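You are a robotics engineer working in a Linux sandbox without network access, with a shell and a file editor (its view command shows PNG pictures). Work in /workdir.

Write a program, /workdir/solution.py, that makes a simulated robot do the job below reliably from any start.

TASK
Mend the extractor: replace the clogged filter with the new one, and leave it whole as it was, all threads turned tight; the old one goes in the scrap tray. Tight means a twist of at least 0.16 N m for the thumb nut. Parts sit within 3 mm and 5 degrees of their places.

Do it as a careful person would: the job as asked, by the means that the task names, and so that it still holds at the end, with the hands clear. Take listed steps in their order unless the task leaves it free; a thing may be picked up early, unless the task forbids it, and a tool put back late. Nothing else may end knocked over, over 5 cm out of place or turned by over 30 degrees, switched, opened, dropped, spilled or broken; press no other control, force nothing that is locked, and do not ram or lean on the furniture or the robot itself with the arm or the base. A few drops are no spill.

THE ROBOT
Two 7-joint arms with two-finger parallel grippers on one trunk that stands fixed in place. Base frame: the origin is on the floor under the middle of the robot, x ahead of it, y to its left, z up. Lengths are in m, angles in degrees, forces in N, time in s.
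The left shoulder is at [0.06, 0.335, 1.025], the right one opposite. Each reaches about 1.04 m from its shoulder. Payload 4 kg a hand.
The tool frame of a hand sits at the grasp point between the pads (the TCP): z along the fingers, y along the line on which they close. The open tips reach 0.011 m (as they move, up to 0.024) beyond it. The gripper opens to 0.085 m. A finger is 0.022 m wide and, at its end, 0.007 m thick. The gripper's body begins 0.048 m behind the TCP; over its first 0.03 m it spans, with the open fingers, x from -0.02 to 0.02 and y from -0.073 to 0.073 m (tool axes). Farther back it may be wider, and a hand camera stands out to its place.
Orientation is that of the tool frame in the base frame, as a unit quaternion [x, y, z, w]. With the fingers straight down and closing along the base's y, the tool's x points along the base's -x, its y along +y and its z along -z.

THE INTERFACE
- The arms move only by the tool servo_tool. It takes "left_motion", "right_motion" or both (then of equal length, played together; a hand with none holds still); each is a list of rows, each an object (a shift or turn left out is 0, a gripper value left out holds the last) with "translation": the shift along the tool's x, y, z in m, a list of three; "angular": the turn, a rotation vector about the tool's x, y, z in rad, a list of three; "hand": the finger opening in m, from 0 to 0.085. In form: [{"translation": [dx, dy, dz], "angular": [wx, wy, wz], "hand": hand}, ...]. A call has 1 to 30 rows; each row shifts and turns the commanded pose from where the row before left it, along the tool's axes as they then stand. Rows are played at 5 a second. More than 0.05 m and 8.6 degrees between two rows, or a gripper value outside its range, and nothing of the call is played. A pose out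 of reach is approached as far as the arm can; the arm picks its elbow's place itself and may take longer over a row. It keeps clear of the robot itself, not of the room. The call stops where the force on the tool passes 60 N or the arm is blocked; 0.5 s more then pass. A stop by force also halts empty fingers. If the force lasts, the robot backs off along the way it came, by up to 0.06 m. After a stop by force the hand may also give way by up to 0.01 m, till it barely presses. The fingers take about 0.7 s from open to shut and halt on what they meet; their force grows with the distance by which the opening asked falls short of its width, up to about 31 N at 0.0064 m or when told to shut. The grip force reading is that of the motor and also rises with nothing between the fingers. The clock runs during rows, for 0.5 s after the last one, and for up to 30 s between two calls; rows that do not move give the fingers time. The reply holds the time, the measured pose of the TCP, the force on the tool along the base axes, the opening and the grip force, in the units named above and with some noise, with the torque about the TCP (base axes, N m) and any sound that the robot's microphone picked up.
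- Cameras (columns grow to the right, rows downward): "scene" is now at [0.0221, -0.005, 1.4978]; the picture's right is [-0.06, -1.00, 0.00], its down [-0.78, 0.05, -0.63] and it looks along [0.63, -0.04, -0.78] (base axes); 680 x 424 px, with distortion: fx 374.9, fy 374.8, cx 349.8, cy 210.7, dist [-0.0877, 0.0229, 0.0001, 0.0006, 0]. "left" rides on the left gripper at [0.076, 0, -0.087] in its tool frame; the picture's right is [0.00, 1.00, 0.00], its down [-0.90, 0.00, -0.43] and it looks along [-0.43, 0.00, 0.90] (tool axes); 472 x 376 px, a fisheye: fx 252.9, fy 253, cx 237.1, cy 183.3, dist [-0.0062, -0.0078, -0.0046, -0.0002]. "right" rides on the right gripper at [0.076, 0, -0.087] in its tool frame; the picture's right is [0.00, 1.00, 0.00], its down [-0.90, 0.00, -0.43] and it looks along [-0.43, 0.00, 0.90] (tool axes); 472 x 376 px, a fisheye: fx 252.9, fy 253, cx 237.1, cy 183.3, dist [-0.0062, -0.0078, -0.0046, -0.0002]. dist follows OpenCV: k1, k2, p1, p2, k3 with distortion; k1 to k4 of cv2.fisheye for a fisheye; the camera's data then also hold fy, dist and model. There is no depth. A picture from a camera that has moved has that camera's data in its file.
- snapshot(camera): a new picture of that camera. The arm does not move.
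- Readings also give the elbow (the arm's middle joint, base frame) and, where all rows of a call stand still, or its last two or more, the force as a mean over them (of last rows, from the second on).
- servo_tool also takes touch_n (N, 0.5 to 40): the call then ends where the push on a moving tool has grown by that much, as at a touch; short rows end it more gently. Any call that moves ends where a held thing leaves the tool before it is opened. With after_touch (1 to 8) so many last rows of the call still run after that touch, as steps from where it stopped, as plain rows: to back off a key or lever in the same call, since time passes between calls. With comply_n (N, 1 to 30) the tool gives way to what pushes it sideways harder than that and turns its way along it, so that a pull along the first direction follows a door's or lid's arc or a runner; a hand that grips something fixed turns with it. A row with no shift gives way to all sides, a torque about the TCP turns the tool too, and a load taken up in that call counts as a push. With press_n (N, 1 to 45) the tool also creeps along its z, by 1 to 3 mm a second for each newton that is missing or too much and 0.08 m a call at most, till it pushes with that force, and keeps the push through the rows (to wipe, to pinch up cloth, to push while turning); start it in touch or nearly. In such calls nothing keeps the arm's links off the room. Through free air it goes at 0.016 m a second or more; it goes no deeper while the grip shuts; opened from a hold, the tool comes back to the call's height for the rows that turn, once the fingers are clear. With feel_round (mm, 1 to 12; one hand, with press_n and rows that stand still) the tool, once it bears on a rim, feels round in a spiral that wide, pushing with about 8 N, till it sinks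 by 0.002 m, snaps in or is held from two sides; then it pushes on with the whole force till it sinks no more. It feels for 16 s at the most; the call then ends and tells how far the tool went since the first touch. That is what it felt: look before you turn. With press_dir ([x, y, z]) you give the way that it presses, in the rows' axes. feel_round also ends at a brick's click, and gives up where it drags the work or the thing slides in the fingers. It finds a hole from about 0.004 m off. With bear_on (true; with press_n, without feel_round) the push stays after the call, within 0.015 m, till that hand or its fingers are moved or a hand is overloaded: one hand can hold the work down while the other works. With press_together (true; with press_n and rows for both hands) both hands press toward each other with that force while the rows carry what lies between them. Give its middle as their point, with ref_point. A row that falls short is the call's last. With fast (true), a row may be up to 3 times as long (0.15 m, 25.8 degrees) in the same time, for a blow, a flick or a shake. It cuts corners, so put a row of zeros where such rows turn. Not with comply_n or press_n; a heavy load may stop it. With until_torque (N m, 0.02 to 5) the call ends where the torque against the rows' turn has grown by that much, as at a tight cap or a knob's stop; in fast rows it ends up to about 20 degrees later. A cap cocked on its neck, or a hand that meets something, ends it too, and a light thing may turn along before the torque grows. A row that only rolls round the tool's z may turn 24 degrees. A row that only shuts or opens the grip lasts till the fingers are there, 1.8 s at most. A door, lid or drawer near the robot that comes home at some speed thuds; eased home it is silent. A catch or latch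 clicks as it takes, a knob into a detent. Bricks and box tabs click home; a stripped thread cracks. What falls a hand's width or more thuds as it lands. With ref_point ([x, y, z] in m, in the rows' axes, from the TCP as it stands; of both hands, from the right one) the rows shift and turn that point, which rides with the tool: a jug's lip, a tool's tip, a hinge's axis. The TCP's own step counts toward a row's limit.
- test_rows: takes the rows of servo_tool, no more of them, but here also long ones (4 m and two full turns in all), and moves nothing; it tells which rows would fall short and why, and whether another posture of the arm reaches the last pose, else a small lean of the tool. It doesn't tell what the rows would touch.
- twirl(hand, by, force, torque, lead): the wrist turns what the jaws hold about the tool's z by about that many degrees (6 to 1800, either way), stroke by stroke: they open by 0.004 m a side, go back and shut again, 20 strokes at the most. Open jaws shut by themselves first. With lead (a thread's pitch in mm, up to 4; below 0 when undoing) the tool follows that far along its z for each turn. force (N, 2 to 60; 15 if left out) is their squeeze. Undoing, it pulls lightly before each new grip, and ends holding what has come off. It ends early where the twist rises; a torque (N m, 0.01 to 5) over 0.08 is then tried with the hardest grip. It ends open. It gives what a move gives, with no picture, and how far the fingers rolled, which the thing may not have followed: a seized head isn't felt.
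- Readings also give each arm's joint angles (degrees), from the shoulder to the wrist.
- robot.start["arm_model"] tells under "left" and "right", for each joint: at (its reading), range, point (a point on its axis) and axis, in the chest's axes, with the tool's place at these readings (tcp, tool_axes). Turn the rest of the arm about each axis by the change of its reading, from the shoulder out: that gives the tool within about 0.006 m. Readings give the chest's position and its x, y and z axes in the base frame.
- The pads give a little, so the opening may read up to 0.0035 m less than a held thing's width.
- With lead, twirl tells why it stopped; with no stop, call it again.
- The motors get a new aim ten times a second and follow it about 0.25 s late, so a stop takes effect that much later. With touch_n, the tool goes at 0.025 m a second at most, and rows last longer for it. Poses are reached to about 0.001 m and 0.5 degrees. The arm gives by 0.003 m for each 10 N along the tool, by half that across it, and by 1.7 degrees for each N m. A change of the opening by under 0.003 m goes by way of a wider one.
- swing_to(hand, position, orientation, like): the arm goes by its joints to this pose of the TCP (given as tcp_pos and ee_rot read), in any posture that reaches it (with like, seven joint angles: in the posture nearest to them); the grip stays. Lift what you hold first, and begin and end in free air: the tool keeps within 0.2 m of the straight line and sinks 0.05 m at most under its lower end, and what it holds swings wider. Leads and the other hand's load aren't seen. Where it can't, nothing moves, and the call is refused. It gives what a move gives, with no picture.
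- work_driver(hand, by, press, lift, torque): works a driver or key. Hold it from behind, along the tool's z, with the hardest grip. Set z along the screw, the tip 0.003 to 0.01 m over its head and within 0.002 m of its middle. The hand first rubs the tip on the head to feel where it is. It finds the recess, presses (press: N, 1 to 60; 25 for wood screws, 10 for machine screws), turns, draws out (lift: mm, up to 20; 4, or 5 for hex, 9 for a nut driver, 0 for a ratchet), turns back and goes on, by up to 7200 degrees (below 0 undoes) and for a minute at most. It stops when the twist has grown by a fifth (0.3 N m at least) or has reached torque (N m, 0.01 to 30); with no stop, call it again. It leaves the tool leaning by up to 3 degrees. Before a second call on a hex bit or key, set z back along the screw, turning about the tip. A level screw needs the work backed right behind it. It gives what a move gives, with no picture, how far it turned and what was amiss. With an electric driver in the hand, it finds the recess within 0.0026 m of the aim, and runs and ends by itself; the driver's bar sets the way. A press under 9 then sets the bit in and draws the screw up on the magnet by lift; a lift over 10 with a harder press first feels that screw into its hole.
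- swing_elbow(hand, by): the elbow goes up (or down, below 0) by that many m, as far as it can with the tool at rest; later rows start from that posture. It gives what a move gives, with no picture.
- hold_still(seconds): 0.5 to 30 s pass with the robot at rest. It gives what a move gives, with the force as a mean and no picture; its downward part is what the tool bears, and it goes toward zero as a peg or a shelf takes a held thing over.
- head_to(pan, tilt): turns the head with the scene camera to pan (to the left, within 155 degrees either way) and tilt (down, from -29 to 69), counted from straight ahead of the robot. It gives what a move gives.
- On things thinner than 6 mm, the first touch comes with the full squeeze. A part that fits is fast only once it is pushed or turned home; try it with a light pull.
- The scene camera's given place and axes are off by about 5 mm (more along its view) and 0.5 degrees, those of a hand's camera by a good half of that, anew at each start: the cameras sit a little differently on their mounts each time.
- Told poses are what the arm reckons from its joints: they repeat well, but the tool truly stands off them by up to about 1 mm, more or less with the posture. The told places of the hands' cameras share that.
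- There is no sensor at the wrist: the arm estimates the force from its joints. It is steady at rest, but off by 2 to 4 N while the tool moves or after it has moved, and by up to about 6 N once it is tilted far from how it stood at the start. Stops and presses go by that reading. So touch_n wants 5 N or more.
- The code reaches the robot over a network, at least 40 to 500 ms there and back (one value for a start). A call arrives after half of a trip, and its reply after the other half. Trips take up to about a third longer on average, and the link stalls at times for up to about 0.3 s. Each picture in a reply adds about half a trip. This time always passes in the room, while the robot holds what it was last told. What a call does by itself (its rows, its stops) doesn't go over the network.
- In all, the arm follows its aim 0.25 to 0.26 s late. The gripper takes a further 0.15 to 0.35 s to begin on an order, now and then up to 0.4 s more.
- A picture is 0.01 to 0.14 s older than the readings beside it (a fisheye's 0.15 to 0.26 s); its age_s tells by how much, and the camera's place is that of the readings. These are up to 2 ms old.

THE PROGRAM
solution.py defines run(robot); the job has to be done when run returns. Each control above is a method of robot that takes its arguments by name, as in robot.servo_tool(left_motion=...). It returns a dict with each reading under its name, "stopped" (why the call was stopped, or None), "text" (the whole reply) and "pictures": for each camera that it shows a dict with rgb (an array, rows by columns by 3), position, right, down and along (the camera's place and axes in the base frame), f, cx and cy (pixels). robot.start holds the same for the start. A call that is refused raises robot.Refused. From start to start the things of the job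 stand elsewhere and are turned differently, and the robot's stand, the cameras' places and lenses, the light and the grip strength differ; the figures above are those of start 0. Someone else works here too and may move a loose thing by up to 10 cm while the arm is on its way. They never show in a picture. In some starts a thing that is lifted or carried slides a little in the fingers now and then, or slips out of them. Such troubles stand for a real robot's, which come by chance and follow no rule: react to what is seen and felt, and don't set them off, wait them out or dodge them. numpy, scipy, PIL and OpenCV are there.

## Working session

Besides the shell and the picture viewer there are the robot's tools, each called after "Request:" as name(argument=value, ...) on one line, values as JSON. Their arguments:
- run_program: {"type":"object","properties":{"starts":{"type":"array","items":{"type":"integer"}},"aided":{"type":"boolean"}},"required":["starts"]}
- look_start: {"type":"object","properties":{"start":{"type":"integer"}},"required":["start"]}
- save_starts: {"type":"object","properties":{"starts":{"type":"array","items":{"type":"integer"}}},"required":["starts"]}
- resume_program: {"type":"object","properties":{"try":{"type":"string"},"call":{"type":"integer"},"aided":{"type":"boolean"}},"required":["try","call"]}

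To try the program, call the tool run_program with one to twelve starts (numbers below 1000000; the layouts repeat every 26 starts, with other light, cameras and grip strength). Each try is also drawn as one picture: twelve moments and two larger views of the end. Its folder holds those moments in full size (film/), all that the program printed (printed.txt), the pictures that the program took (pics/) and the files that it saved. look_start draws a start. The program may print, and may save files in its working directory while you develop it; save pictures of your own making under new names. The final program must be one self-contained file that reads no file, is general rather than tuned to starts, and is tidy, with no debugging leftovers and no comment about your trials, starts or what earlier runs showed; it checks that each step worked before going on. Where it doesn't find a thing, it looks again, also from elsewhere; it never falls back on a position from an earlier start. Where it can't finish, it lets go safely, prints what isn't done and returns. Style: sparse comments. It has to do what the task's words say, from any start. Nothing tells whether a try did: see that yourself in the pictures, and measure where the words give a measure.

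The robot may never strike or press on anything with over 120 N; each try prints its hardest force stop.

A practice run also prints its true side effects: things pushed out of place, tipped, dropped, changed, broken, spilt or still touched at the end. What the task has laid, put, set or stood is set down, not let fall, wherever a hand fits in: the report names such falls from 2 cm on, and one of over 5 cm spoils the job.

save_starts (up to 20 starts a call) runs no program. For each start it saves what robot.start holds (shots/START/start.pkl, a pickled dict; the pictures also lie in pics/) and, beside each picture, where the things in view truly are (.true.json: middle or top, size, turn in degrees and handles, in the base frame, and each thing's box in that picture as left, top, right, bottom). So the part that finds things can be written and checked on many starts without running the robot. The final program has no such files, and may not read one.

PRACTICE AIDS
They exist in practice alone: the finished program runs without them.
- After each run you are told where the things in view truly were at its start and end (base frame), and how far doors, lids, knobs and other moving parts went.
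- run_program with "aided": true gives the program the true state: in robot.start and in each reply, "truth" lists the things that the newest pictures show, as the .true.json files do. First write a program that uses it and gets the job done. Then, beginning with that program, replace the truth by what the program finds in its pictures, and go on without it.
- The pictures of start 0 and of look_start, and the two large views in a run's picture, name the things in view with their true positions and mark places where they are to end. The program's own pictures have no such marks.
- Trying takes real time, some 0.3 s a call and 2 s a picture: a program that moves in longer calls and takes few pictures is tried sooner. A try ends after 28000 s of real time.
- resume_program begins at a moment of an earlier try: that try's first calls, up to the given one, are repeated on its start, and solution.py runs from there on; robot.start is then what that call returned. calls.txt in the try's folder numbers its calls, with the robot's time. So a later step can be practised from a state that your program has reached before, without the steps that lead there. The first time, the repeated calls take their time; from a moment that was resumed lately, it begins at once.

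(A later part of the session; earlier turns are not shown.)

```bash
cd /workdir && cat build.sh && wc -l src/*.py && cat src/a_vision.py
```

```text
#!/bin/bash
cd /workdir; cat src/a_vision.py src/b_arm.py src/c_job.py > dev/sol.py
grep -v DBG dev/sol.py > solution.py; [ "$1" = final ] || cat src/z_debug.py >> solution.py
python -m py_compile solution.py && wc -l solution.py
  471 src/a_vision.py
  165 src/b_arm.py
  973 src/c_job.py
   87 src/z_debug.py
 1696 total
"""Replace the clogged filter of the fume extractor and put it together again."""
from collections import namedtuple
from contextlib import suppress
from copy import copy

import cv2
import numpy as np
from scipy.spatial.transform import Rotation

UP = np.array([0.0, 0.0, 1.0])

# The extractor's measures (m).
HOUSING_HEIGHT = 0.078
GUARD_THICKNESS = 0.004
NUT_HEIGHT = 0.018
NUT_RADIUS = 0.0122
DISC = 0.0123
COLLAR = 0.008
STUD = 0.073
THREAD = 0.006
PITCH = 0.001
FILTER_SINK = 0.014
RECESS_DEPTH = 0.026
TRAY_DEPTH = 0.026


# ---------------------------------------------------------------- geometry

def rot(axis, degrees):
    return Rotation.from_euler(axis, degrees, degrees=True).as_matrix()


def from_vec(vector):
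    return Rotation.from_rotvec(vector).as_matrix()


def to_vec(matrix):
    return Rotation.from_matrix(matrix).as_rotvec()


def wrap(degrees, period=360):
    return (degrees + period / 2) % period - period / 2


def flat(vector):
    return float(np.hypot(vector[0], vector[1]))


class Pose:
    def __init__(self, p, R=np.eye(3)):
        self.p, self.R = np.array(p, float), R

    def __matmul__(self, other):
        if isinstance(other, Pose):
            return Pose(self @ other.p, self.R @ other.R)
        return np.asarray(other, float) @ self.R.T + self.p

    def inv(self):
        return Pose(-self.p @ self.R, self.R.T)

    def moved(self, by):
        return Pose(self.p + by, self.R)

    def nudged(self, twist):
        return self @ Pose(twist[:3], from_vec(twist[3:]))

    def level(self, z):
        return Pose([self.p[0], self.p[1], z], rot('z', self.yaw))

    def turned(self, degrees):
        return Pose(self.p, self.R @ rot('z', degrees))

    def swivelled(self, degrees):
        return Pose(self.p, rot('z', degrees) @ self.R)

    def facing_like(self, other):
        """This pose or its half turn, whichever is nearer to the other."""
        return self.turned(180) if other and abs(wrap(self.yaw - other.yaw)) > 90 else self

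    @property
    def yaw(self):
        return float(np.degrees(np.arctan2(self.R[1, 0] - self.R[0, 1], self.R[0, 0] + self.R[1, 1])))

    @property
    def angle(self):
        return float(np.degrees(np.linalg.norm(to_vec(self.R))))

    @property
    def tilt(self):
        return float(np.degrees(np.arccos(np.clip(self.R[2, 2], -1, 1))))


# ---------------------------------------------------------------- pictures

class View:
    """A picture, its camera and the pixels that show the room."""

    def __init__(self, picture):
        self.lens = picture
        self.rgb = np.array(picture['rgb'], np.float32)
        self.rgb *= max(175 / (np.percentile(self.rgb.mean(-1), 90) + 1), 1)
        axes = np.column_stack([picture[k] for k in ('right', 'down', 'along')])
        self.camera = Pose(picture['position'], Rotation.from_matrix(axes).as_matrix())
        self.fisheye = picture.get('model') == 'fisheye'
        self.open = np.zeros(self.rgb.shape[:2], np.float32)
        self.open[2:-2, 2:-2] = 1

    def without_fingers(self, gap):
        v, u = np.indices(self.open.shape)
        u, v = u - self.lens['cx'], v - self.lens['cy']
        outline = np.interp(np.abs(u) - 1000 * gap, [-9, -8, 24, 50, 92, 200], [140, 17, 17, 62, 67, 127])
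        view = copy(self)
        view.open = self.open * ((v < outline) & (np.hypot(u, v) < 268))
        return view

    def without(self, points):
        hull = cv2.convexHull(np.clip(self.project(points), -2000, 2000).astype(np.int32))
        view = copy(self)
        view.open = cv2.polylines(cv2.fillConvexPoly(self.open.copy(), hull, 0), [hull], True, 0, 8)
        return view

    def project(self, points):
        x, y, z = np.moveaxis(self.camera.inv() @ points, -1, 0)
        lens, k = self.lens, self.lens['dist']
        if self.fisheye:
            r = np.hypot(x, y) + 1e-12
            t = np.minimum(np.arctan2(r, z), 1.45)
            s = t * np.polyval([k[3], k[2], k[1], k[0], 1], t * t) / r
            u, v = x * s, y * s
        else:
            a, b = x / np.maximum(z, 1e-3), y / np.maximum(z, 1e-3)
            r2 = np.minimum(a * a + b * b, 3)
            s = np.polyval([k[4], k[1], k[0], 1], r2)
            u = a * s + 2 * k[2] * a * b + k[3] * (r2 + 2 * a * a)
            v = b * s + 2 * k[3] * a * b + k[2] * (r2 + 2 * b * b)
        return np.stack([lens['cx'] + lens['f'] * u, lens['cy'] + lens['fy'] * v], -1)

    def ground(self, pixel, z):
        """The point at height z that a pixel shows."""
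        lens = self.lens
        K = np.array([[lens['f'], 0, lens['cx']], [0, lens['fy'], lens['cy']], [0, 0, 1]])
        undo = cv2.fisheye.undistortPoints if self.fisheye else cv2.undistortPoints
        xy = undo(np.array([[pixel]], float), K, np.array(lens['dist'], float))
        ray = self.camera.R @ np.append(xy, 1)
        return self.camera.p + ray * (z - self.camera.p[2]) / min(ray[2], -1e-3)

    def read(self, uv, image=None):
        image = self.rgb if image is None else image
        grid = uv.reshape(len(uv), -1, 2).astype(np.float32)
        return cv2.remap(image, grid, None, cv2.INTER_LINEAR).reshape(uv.shape[:-1] + image.shape[2:])

    def shows(self, uv):
        return self.read(uv, self.open) > 0.99

    def colour(self, points):
        uv = self.project(points)
        seen = self.shows(uv)
        return np.median(self.read(uv)[seen], axis=0) + 1 if seen.sum() > 3 else np.full(3, np.nan)

    def plan(self, middle, half, z, cell):
        """The picture as seen from above: ground points, their colours, which are in sight."""
        x, y = (middle[i] + np.arange(-half[i], half[i], cell) for i in (0, 1))
        points = np.stack(np.broadcast_arrays(x[:, None], y[None, :], z), -1)
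        uv = self.project(points)
        return points, self.read(uv), self.shows(uv)


# ---------------------------------------------------------------- the parts' edges
# A part's frame has its origin in the middle of its top face, z up and x along the line of the
# studs. Edges run anticlockwise; an edge's key is the way the colour changes from its left to its
# right (zero: any way).

ANY = np.zeros(3)
LIGHTER = np.ones(3) / np.sqrt(3)
REDDER = np.array([1.0, -0.7, -0.3])


def line(a, b, key, step=0.005):
    a, b = np.array(a, float), np.array(b, float)
    length = np.linalg.norm(b - a)
    n = max(1, round(length / step))
    points = a + np.outer((np.arange(n) + 0.5) / n, b - a)
    return np.hstack([points, np.tile(np.r_[(b - a) / length, key], (n, 1))])


def rectangle(eye, hx, hy, key, depth=0.0, trim=0.004, step=0.005):
    """Outline of a block: where the eye sees a side face, the outline is that face's foot."""
    corners = np.array([[hx, -hy], [hx, hy], [-hx, hy], [-hx, -hy], [hx, -hy]])
    sides = []
    for a, b in zip(corners, corners[1:]):
        t = (b - a) / np.linalg.norm(b - a)
        z = -depth if (eye[:2] - a) @ [t[1], -t[0]] > 0 else 0.0
        sides.append(line([*(a + trim * t), z], [*(b - trim * t), z], key, step))
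    return np.vstack(sides)


def circle(eye, radius, key, top=0.0, depth=0.0, n=24):
    angle = 2 * np.pi * np.arange(n) / n
    c, s = np.cos(angle), np.sin(angle)
    facing = eye[0] * c + eye[1] * s > radius
    z = top - depth * (facing if eye[2] > top else ~facing)
    return np.column_stack([radius * c, radius * s, z, -s, c, 0 * c, np.tile(key, (n, 1))])


def drum(eye, radius, top, bottom, n):
    """Outline of an upright cylinder, seen from any side."""
    edges = []
    for z, outward in ((top, 1), (bottom, -1)):
        rim = circle(eye, radius, ANY, z, n=n)
        edges.append(rim[(rim[:, :2] @ eye[:2] > radius ** 2) != ((eye[2] - z) * outward > 0)])
    if flat(eye) > abs(eye[2]):
        for angle in np.arctan2(eye[1], eye[0]) + np.arccos(radius / flat(eye)) * np.array([-1, 1]):
            x, y = radius * np.cos(angle), radius * np.sin(angle)
            edges.append(line([x, y, top], [x, y, bottom], ANY, 0.0025))
    return np.vstack(edges)


def shifted(edges, by):
    return edges + np.r_[by, np.zeros(6)]


def guard_edges(eye):
    bar = [line([x, a, 0], [x, b, 0], ANY) for x in (-0.003, 0.003)
           for a, b in ((-0.055, -0.024), (0.024, 0.055))]
    return np.vstack([rectangle(eye, 0.083, 0.066, ANY), rectangle(eye, 0.0589, 0.0578, ANY),
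                      circle(eye, 0.0115, LIGHTER, 0.019, 0.015), *bar])


def closed_extractor_edges(eye):
    tops = [np.array([x, 0, NUT_HEIGHT]) for x in (-STUD, STUD)]
    nuts = [shifted(circle(eye - top, NUT_RADIUS, -REDDER, 0.0, DISC, 32), top) for top in tops]
    return np.vstack([guard_edges(eye), *nuts])


def housing_edges(eye):
    rim = rectangle(eye, 0.084, 0.068, ANY, trim=0.007, step=0.004)
    beyond = ((eye - rim[:, :3])[:, :2] * rim[:, [4, 3]] * [1, -1]).sum(1) / eye[2]
    recess = shifted(rectangle(eye, 0.0597, 0.0597, LIGHTER), -0.0018 * UP)
    return np.vstack([rim[(beyond < 0) | (beyond > 0.15)], recess])


def bar_edges(key):
    return np.vstack([line([a * s, -0.005 * s, 0], [b * s, -0.005 * s, 0], key, 0.003)
                      for s in (-1, 1) for a, b in ((-0.052, -0.024), (0.024, 0.052))])


def new_filter_edges(eye):
    outline = rectangle(eye, 0.059, 0.059, LIGHTER, 0.012, step=0.004)
    if eye[2] > 0.4:
        return np.vstack([outline, bar_edges(LIGHTER)])
    ends = [line([0.054 * s, a * s, 0], [0.054 * s, b * s, 0], ANY, 0.004)
            for s in (-1, 1) for a, b in ((-0.05, -0.008), (0.008, 0.05))]
    return np.vstack([outline, bar_edges(ANY), *ends])


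def sunk_filter_edges(pleats):
    """A filter down in the housing; pleats is how they differ from its frame."""
    return lambda eye: np.vstack([rectangle(eye, 0.054, 0.054, -pleats, step=0.008), bar_edges(pleats)])


def framed_filter_edges(pleats, outer_step, inner_step):
    return lambda eye: np.vstack([rectangle(eye, 0.059, 0.059, ANY, 0.012, step=outer_step),
                                  rectangle(eye, 0.054, 0.054, -pleats, step=inner_step), bar_edges(pleats)])


def nut_edges(eye):
    collar = drum(eye, COLLAR, -DISC, -NUT_HEIGHT, 24)
    rays = eye - collar[:, :3]
    at_disc = collar[:, :2] * rays[:, 2:] - rays[:, :2] * (DISC + collar[:, 2:3])
    edges = [drum(eye, NUT_RADIUS, 0.0, -DISC, 40),
             collar[np.linalg.norm(at_disc, axis=1) > (NUT_RADIUS + 0.0005) * np.abs(rays[:, 2])]]
    if abs(eye[2]) > 0.4 * flat(eye):
        edges.append(circle(eye, 0.003, ANY, -NUT_HEIGHT * (eye[2] < 0), n=12))
    return np.vstack(edges)


NUT_RIMS = [np.vstack([circle(UP, radius, ANY, z)[:, :3] for z in ends])
            for radius, ends in ((NUT_RADIUS, (0.0, -DISC)), (COLLAR, (-DISC, -NUT_HEIGHT)))]


def tray_edges(eye):
    return rectangle(eye, 0.095, 0.080, -REDDER, 0.024, trim=0.015, step=0.007)


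# ---------------------------------------------------------------- finding and fitting

Fit = namedtuple('Fit', 'pose score seen')


def strength(slope, key):
    return np.where(key.any(-1), (slope * key).sum(-1), np.linalg.norm(slope, axis=-1))


def fit(view, model, start, spread, axes=np.eye(3), near=False):
    """Draw a model's edges onto the picture's. spread: how far it may shift and turn about axes."""
    reaches = ((3, 2.5, 2, 1.5, 1.5) if near else (6, 4, 2.5, 2, 1.5)) if view.fisheye else (2, 1.5, 1.5)
    frame = np.kron(np.eye(2), start.R.T @ axes)
    pose, prior = start, frame / np.square(spread) @ frame.T
    for reach in reaches:
        edges = model(pose.inv() @ view.camera.p)
        uv = view.project(pose @ edges[:, :3])
        along = view.project(pose @ (edges[:, :3] + 1e-4 * edges[:, 3:6])) - uv
        along /= np.linalg.norm(along, axis=1, keepdims=True) + 1e-12
        normal = along[:, ::-1] * [-1, 1]
        seen = view.shows(uv + 2 * normal) & view.shows(uv - 2 * normal)
        if seen.sum() < 12:
            return Fit(start, 0.0, 0.0)
        edges, uv, along, normal = edges[seen], uv[seen], along[seen], normal[seen]
        offsets = np.arange(-reach - 1, reach + 1.1, 0.5)
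        across = uv[:, None] + offsets[:, None] * normal[:, None]
        profile = sum(view.read(across + k * along[:, None]) for k in (-1.5, -0.5, 0.5, 1.5)) / 4
        slope = strength(profile[:, 2:] - profile[:, :-2], edges[:, None, 6:])
        before, here, after = slope[:, :-2], slope[:, 1:-1], slope[:, 2:]
        peaks = np.where((here >= before) & (here > after), here, 0)
        offsets = offsets[2:-2]
        i = np.arange(len(uv)), np.argmax(peaks / (1 + (offsets / reach) ** 2), axis=1)
        bend = np.minimum(before[i] - 2 * here[i] + after[i], -1e-6)
        miss = offsets[i[1]] + np.clip(0.25 * (before[i] - after[i]) / bend, -0.25, 0.25)
        trust = np.clip((peaks[i] - 2.5) / 7, 0, 1)
        J = np.column_stack([((view.project(pose.nudged(d) @ edges[:, :3]) - uv) * normal).sum(1)
                             for d in 1e-5 * np.eye(6)]) / 1e-5
        strayed = start.inv() @ pose
        strayed, step = np.r_[strayed.p, to_vec(strayed.R)], np.zeros(6)
        for scale in np.geomspace(reach, reach / 4, 6):
            weight = trust / (1 + ((miss - J @ step) / scale) ** 2)
            step = np.linalg.solve(J.T * weight @ J + prior, J.T * weight @ miss - prior @ strayed)
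        pose = pose.nudged(step)
    return Fit(pose, float(np.mean(trust * np.exp(-((miss - J @ step) / 0.9) ** 2))), float(seen.mean()))


def merit(found):
    return found.score * found.seen ** 0.3


def best_fits(view, model, starts, spread, count=16):
    """Fits from rough starts: the most promising ones are drawn on twice more."""
    fits = sorted((fit(view, model, start, spread) for start in starts), key=merit)[-count:]
    for near in (False, True):
        fits = [fit(view, model, found.pose, spread, near=near) for found in fits]
    return fits


def search(view, model, middle, half, z, cell, yaws, count=5):
    """Likely level poses of a model at height z within a rectangle."""
    pad = int(0.135 / cell)
    points, rgb, seen = view.plan(middle, np.add(half, pad * cell), z, cell)
    rgb = cv2.GaussianBlur(rgb, (0, 0), 0.7)
    gx, gy = (cv2.Sobel(rgb, -1, *d, scale=1 / 8) for d in ((0, 1), (1, 0)))
    seen = cv2.erode(np.uint8(seen), np.ones((5, 5))) > 0
    maps = {}

    def response(sector, key):
        if (sector, *key) not in maps:
            a = np.radians(10.0 * sector)
            across = np.maximum(strength(gx * np.cos(a) + gy * np.sin(a), key), 0) ** 2
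            along = strength(gy * np.cos(a) - gx * np.sin(a), key) ** 2
            match = np.clip((across - along) / (across + along + 30), 0, 1).astype(np.float32)
            maps[(sector, *key)] = np.where(seen, cv2.dilate(match, np.ones((2, 2))), np.float32(0.3))
        return maps[(sector, *key)]

    h, w = np.array(seen.shape) - 2 * pad
    best, best_yaw = np.zeros((h, w), np.float32), np.zeros((h, w))
    eye = view.camera.p - [middle[0], middle[1], z]
    for yaw in yaws:
        R = rot('z', yaw)
        edges = model(eye @ R)[::2]
        p, t = edges[:, :3] @ R.T, edges[:, 3:6] @ R.T
        cells = np.rint((eye[:2] + (p - eye)[:, :2] * eye[2] / (eye[2] - p[:, 2:])) / cell).astype(int)
        sectors = np.rint(np.degrees(np.arctan2(-t[:, 0], t[:, 1])) / 10).astype(int) % 36
        score = np.zeros((h, w), np.float32)
        for (i, j), sector, key in zip(np.clip(cells + pad, 0, 2 * pad), sectors, edges[:, 6:]):
            score += response(sector, key)[i:i + h, j:j + w]
        best_yaw[score > best] = yaw
        best = np.maximum(best, score)
    poses, near = [], int(0.012 / cell)
    for _ in range(count):
        i, j = np.unravel_index(np.argmax(best), best.shape)
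        poses.append(Pose(points[i + pad, j + pad], rot('z', best_yaw[i, j])))
        best[max(i - near, 0):i + near + 1, max(j - near, 0):j + near + 1] = 0
    return poses


Patch = namedtuple('Patch', 'middle mask pale')


def orange_patches(view):
    """Orange patches, each with the mask of all that may be orange under a sheen."""
    r, g, b = np.moveaxis(cv2.GaussianBlur(view.rgb, (0, 0), 0.8), -1, 0)
    orange = (r > 50) & (g < 0.68 * r) & (b < 0.48 * r) & (g - b > 0.13 * (r - b)) & (view.open > 0)
    pale = (g < 0.72 * r) & (b < 0.66 * r) & (g - b > 0.1 * (r - b))
    orange = cv2.morphologyEx(np.uint8(orange), cv2.MORPH_OPEN, np.ones((3, 3)))
    count, labels, _, middles = cv2.connectedComponentsWithStats(orange)
    return (Patch(middles[i], labels == i, pale) for i in range(1, count))


def nut_silhouette(view, pose):
    mask = np.zeros_like(view.open)
    for rims in NUT_RIMS:
        hull = cv2.convexHull(np.int32(16 * np.clip(view.project(pose @ rims), -2000, 2000)))
        cv2.fillConvexPoly(mask, hull, 1, shift=4)
    return mask * view.open > 0


def laid_over(view, pose, pixel):
    """A nut's pose, shifted level so that its silhouette has its middle at this pixel."""
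    moments = cv2.moments(np.uint8(nut_silhouette(view, pose)))
    middle = np.array([moments['m10'], moments['m01']]) / moments['m00'] if moments['m00'] else pixel
    return pose.moved(view.ground(pixel, pose.p[2]) - view.ground(middle, pose.p[2]))


def overlap(view, pose, patch):
    mask = nut_silhouette(view, pose)
    return np.count_nonzero(mask & patch.pale) / np.count_nonzero(mask | patch.mask)


def mottling(view, pose):
    """How uneven a nut's top face looks; it is plain unless the collar points up."""
    face = np.vstack([circle(UP, radius, ANY)[:, :3] for radius in (0.0055, 0.007, 0.0085, 0.01)])
    uv = view.project(pose @ face)
    seen = view.read(uv)[view.shows(uv)].sum(-1) + 1
    return min(np.ptp(np.percentile(seen, [5, 95])) / np.median(seen), 0.45) if len(seen) else 0.45


def grid(xs, ys, z=0.0):
    return np.array([[x, y, z] for x in xs for y in ys])


SHIFTS = grid((-0.005, 0, 0.005), (-0.005, 0, 0.005))


def pleats_and_bar(view, pose):
    pleats = grid(np.linspace(-0.045, 0.045, 7), (-0.04, -0.03, -0.02, 0.02, 0.03, 0.04))
    bar = grid(np.outer((-1, 1), np.linspace(0.03, 0.05, 6)).ravel(), [0])
    return view.colour(pose @ pleats), view.colour(pose @ bar)


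def along_bar(view, pose):
    """A filter's pose or its quarter turn: the one whose x runs across the pleats in the picture."""
    steps = np.linspace(-0.048, 0.048, 49)
    uv = view.project(pose @ grid(steps, steps).reshape(49, 49, 3))
    shade = np.ma.masked_array(view.read(uv).sum(-1), ~view.shows(uv))
    along, across = (np.median(np.r_[np.abs(np.diff(shade, axis=k).mean(1 - k)).compressed(), 0]) for k in (0, 1))
    return pose.turned(90) if across > along else pose


def same_pleats(first, second, corners):
    """Whether the pleats within these corners of the first view stand alike in the second."""
    def ripple(view):
        slope = np.abs(cv2.Sobel(cv2.GaussianBlur(np.log(view.rgb.mean(-1) + 4), (0, 0), 0.8), -1, 0, 1))
        return slope - cv2.GaussianBlur(slope, (0, 0), 3)

    inside = cv2.erode(first.open - first.without(corners).open, np.ones((17, 17))) > 0
    a, b = ripple(first)[inside], ripple(second)
    match = [np.corrcoef(a, np.roll(b, shift, 0)[inside])[0, 1] for shift in range(-9, 10)]
    return max(match[8:11]) >= max(*match, 0.3)


def looks_new(view, pose):
    pleats, bar = pleats_and_bar(view, pose)
    return pleats[2] > 0.7 * pleats[0] and 1.15 * bar.mean() < pleats.mean() < 135


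def looks_clogged(view, pose):
    pleats, bar = pleats_and_bar(view, pose)
    return pleats[2] / pleats[0] < 0.78 * bar[2] / bar[0] and pleats[1] > 0.55 * pleats[0]


def looks_red(view, pose):
    r, g, b = view.colour(pose @ np.vstack([grid((-0.085, 0.085), np.linspace(-0.06, 0.06, 9)),
                                            grid(np.linspace(-0.07, 0.07, 9), (-0.072, 0.072))]))
    return max(g, b) < 0.6 * r
```

```bash
cd /workdir && cat src/b_arm.py
```

```text
# ---------------------------------------------------------------- an arm
# Poses of a hand are those of its fingertips.

TIP = Pose([0, 0, 0.024])
WRIST = 0.3335
REACH = 0.727
WIDE = 0.085
STILL = {}
SHUT = {'hand': 0.0}


class Setback(Exception):
    """A step went wrong; it may be tried again."""


def down(yaw, lean=0.0):
    """Fingers down; a lean tips the wrist away from the camera's side."""
    return rot('z', yaw) @ rot('y', 180 + lean)


def roll(degrees, sink=0.0):
    n = max(1, int(np.ceil(abs(degrees) / 23.5)))
    return [{'angular': [0, 0, float(np.radians(degrees)) / n], 'translation': [0, 0, sink / n]}] * n


def hand_points(gap):
    """Outermost points of the fingers, the gripper's body and its camera."""
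    blocks = [(0, 0.011, gap / 2 + 0.007, 0), (0, 0.011, gap / 2 + 0.014, -0.02),
              (0, 0.018, gap / 2 + 0.035, -0.045), (0, 0.02, 0.073, -0.072),
              (0, 0.045, 0.06, -0.105), (0.076, 0.024, 0.024, -0.095)]
    return np.vstack([grid((x - hx, x, x + hx), (-hy, -gap / 2, gap / 2, hy), z) for x, hx, hy, z in blocks])


class Arm:
    def __init__(self, robot, side):
        self.robot, self.side = robot, side
        self.sign = 1 if side == 'left' else -1
        self.work_yaw, self.middle_yaw = 90 * self.sign, 150 * self.sign
        self.shoulder = np.add(robot.start['chest position'], [0.06, 0.335 * self.sign, 0])
        self.load = self.held = self.grasped = self.width = self.view = self.hold_view = None
        self.cramped = False
        self.note(robot.start)
        self.camera_axes = self.tip.R.T @ View(robot.start['pictures'][side]).camera.R
        self.camera_place = self.tip.inv() @ robot.start['pictures'][side]['position']

    def note(self, reply):
        turn = Rotation.from_quat(reply[self.side + '_ee_rot']).as_matrix()
        self.tip = Pose(reply[self.side + '_tcp_pos'], turn) @ TIP
        self.yaw = self.heading(turn, self.middle_yaw - self.sign * reply[self.side + '_joint angles'][6])
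        self.gap = reply[self.side + '_finger_gap']
        return reply['stopped']

    def heading(self, R, about=None):
        """The hand's yaw, counted from the middle of the wrist's range unless told otherwise."""
        about = self.middle_yaw if about is None else about
        return about + wrap(np.degrees(np.arctan2(-R[0, 1], R[1, 1])) - about)

    def overreach(self, pose):
        return np.linalg.norm(pose @ [0, 0, -WRIST] - self.shoulder) - REACH

    def reaches(self, points, margin=0.03):
        """Which points of the bench the upright hand gets to."""
        return np.linalg.norm(points[..., :2] - self.shoulder[:2], axis=-1) < REACH - margin

    def drawn_in(self, pose, slack=0.0):
        """The pose, brought toward the shoulder if it is out of reach."""
        out = pose @ [0, 0, -WRIST] - self.shoulder
        excess = flat(out) - np.sqrt((REACH + slack) ** 2 - out[2] ** 2)
        return pose.moved(-max(excess, 0) * out * [1, 1, 0] / flat(out))

    def path(self, goals, step):
        poses, a = [self.tip], self.yaw
        for goal in goals:
            start, b = poses[-1], self.heading(goal.R, a)
            if abs(b - a) > 20:
                b = self.heading(goal.R)
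            base = rot('z', -a) @ start.R
            swing = to_vec(base.T @ rot('z', -b) @ goal.R)
            turn = abs(b - a) + np.degrees(np.linalg.norm(swing))
            n = int(np.ceil(max(np.linalg.norm(goal.p - start.p) / step, turn / 8, 1)))
            for t in np.arange(1, n + 1) / n:
                R = rot('z', a + t * (b - a)) @ base @ from_vec(t * swing)
                poses.append(self.drawn_in(Pose(start.p + t * (goal.p - start.p), R), 0.007))
            a = b
        return poses + poses[-1:]

    def play(self, rows, **until):
        """Play rows. Tells whether a stop that was asked for came; any other is a setback."""
        stopped = self.note(self.robot.servo_tool(**{self.side + '_motion': rows}, **until))
        if self.load:
            self.check_load(stopped)
        if stopped and not until:
            raise Setback(f'the {self.side} arm was stopped: {stopped}')
        return bool(stopped)

    def check_load(self, wait):
        if wait:
            self.note(self.robot.hold_still(seconds=0.6))
        if self.gap < 0.5 * self.width:
            part, self.load = self.load, None
            part.pose, part.fell = self.tip @ self.held, True
            raise Setback(f'the {part.name} slipped out of the fingers')

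    def go(self, *goals, step=0.035, hand=None, **until):
        poses = self.path(goals, step)
        changes = [TIP @ a.inv() @ b @ TIP.inv() for a, b in zip(poses, poses[1:])]
        rows = [{'translation': c.p.tolist(), 'angular': to_vec(c.R).tolist()} for c in changes]
        if hand is not None:
            rows[0]['hand'] = hand
        for i in range(0, len(rows), 30):
            if self.play(rows[i:i + 30], **until):
                return True
            miss = self.tip.inv() @ poses[min(i + 30, len(rows))]
            if np.linalg.norm(miss.p) > 0.012 or miss.angle > 7:
                self.cramped = True
                raise Setback(f'the {self.side} arm does not get where it should')
        return False

    def uncramp(self, goal):
        """Lift the hand and the elbow and go to a pose, if possible in the posture that the arm had at first."""
        with suppress(Setback):
            self.go(self.tip.moved(max(0.97 - self.tip.p[2], 0) * UP), step=0.02)
        self.cramped = False
        with suppress(self.robot.Refused):
            self.note(self.robot.swing_elbow(hand=self.side, by=0.2))
        like = [*self.robot.start[self.side + '_joint angles'][:6], 150 - abs(self.heading(goal.R))]
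        try:
            self.note(self.robot.swing_to(hand=self.side, position=(goal @ TIP.inv()).p.tolist(), like=like,
                                          orientation=Rotation.from_matrix(goal.R).as_quat().tolist()))
        except self.robot.Refused:
            self.go(Pose([*self.tip.p[:2], max(self.tip.p[2], 0.97)], down(self.yaw)), goal, step=0.025)

    def settle(self, goal, within=0.0005):
        """Reach a pose closely. Tiny steps are not followed, so each try ends with a dip."""
        for _ in range(3):
            miss = goal.p - self.tip.p
            if flat(miss) < within and abs(miss[2]) < 2 * within and (self.tip.inv() @ goal).angle < 700 * within:
                return
            self.go(goal.moved(0.0025 * UP), goal, step=0.02)
        if np.linalg.norm(goal.p - self.tip.p) > 0.003:
            raise Setback(f'the {self.side} hand does not get where it should')

    def feel_down(self, z, force=6):
        """Sink to the height z or to a firm touch; tells how far above z the fingertips end."""
        for _ in range(3):
            before = self.tip.p[2]
            goal = self.tip.moved((z - before) * UP)
            touched = self.go(goal, step=0.0025, touch_n=force)
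            if not touched or self.tip.p[2] - z < 0.0055 or before - self.tip.p[2] < 0.0015:
                break
        return self.tip.p[2] - z

    def grip(self, width):
        self.play([{'hand': width}])

    def twirl(self, by, **options):
        return self.note(self.robot.twirl(hand=self.side, by=by, force=30, **options))

    def look(self):
        self.play([STILL])
        self.view = view = View(self.robot.snapshot(camera=self.side)['pictures'][self.side])
        view.camera.p = self.tip.p + view.camera.R @ self.camera_axes.T @ self.camera_place
        return view
```

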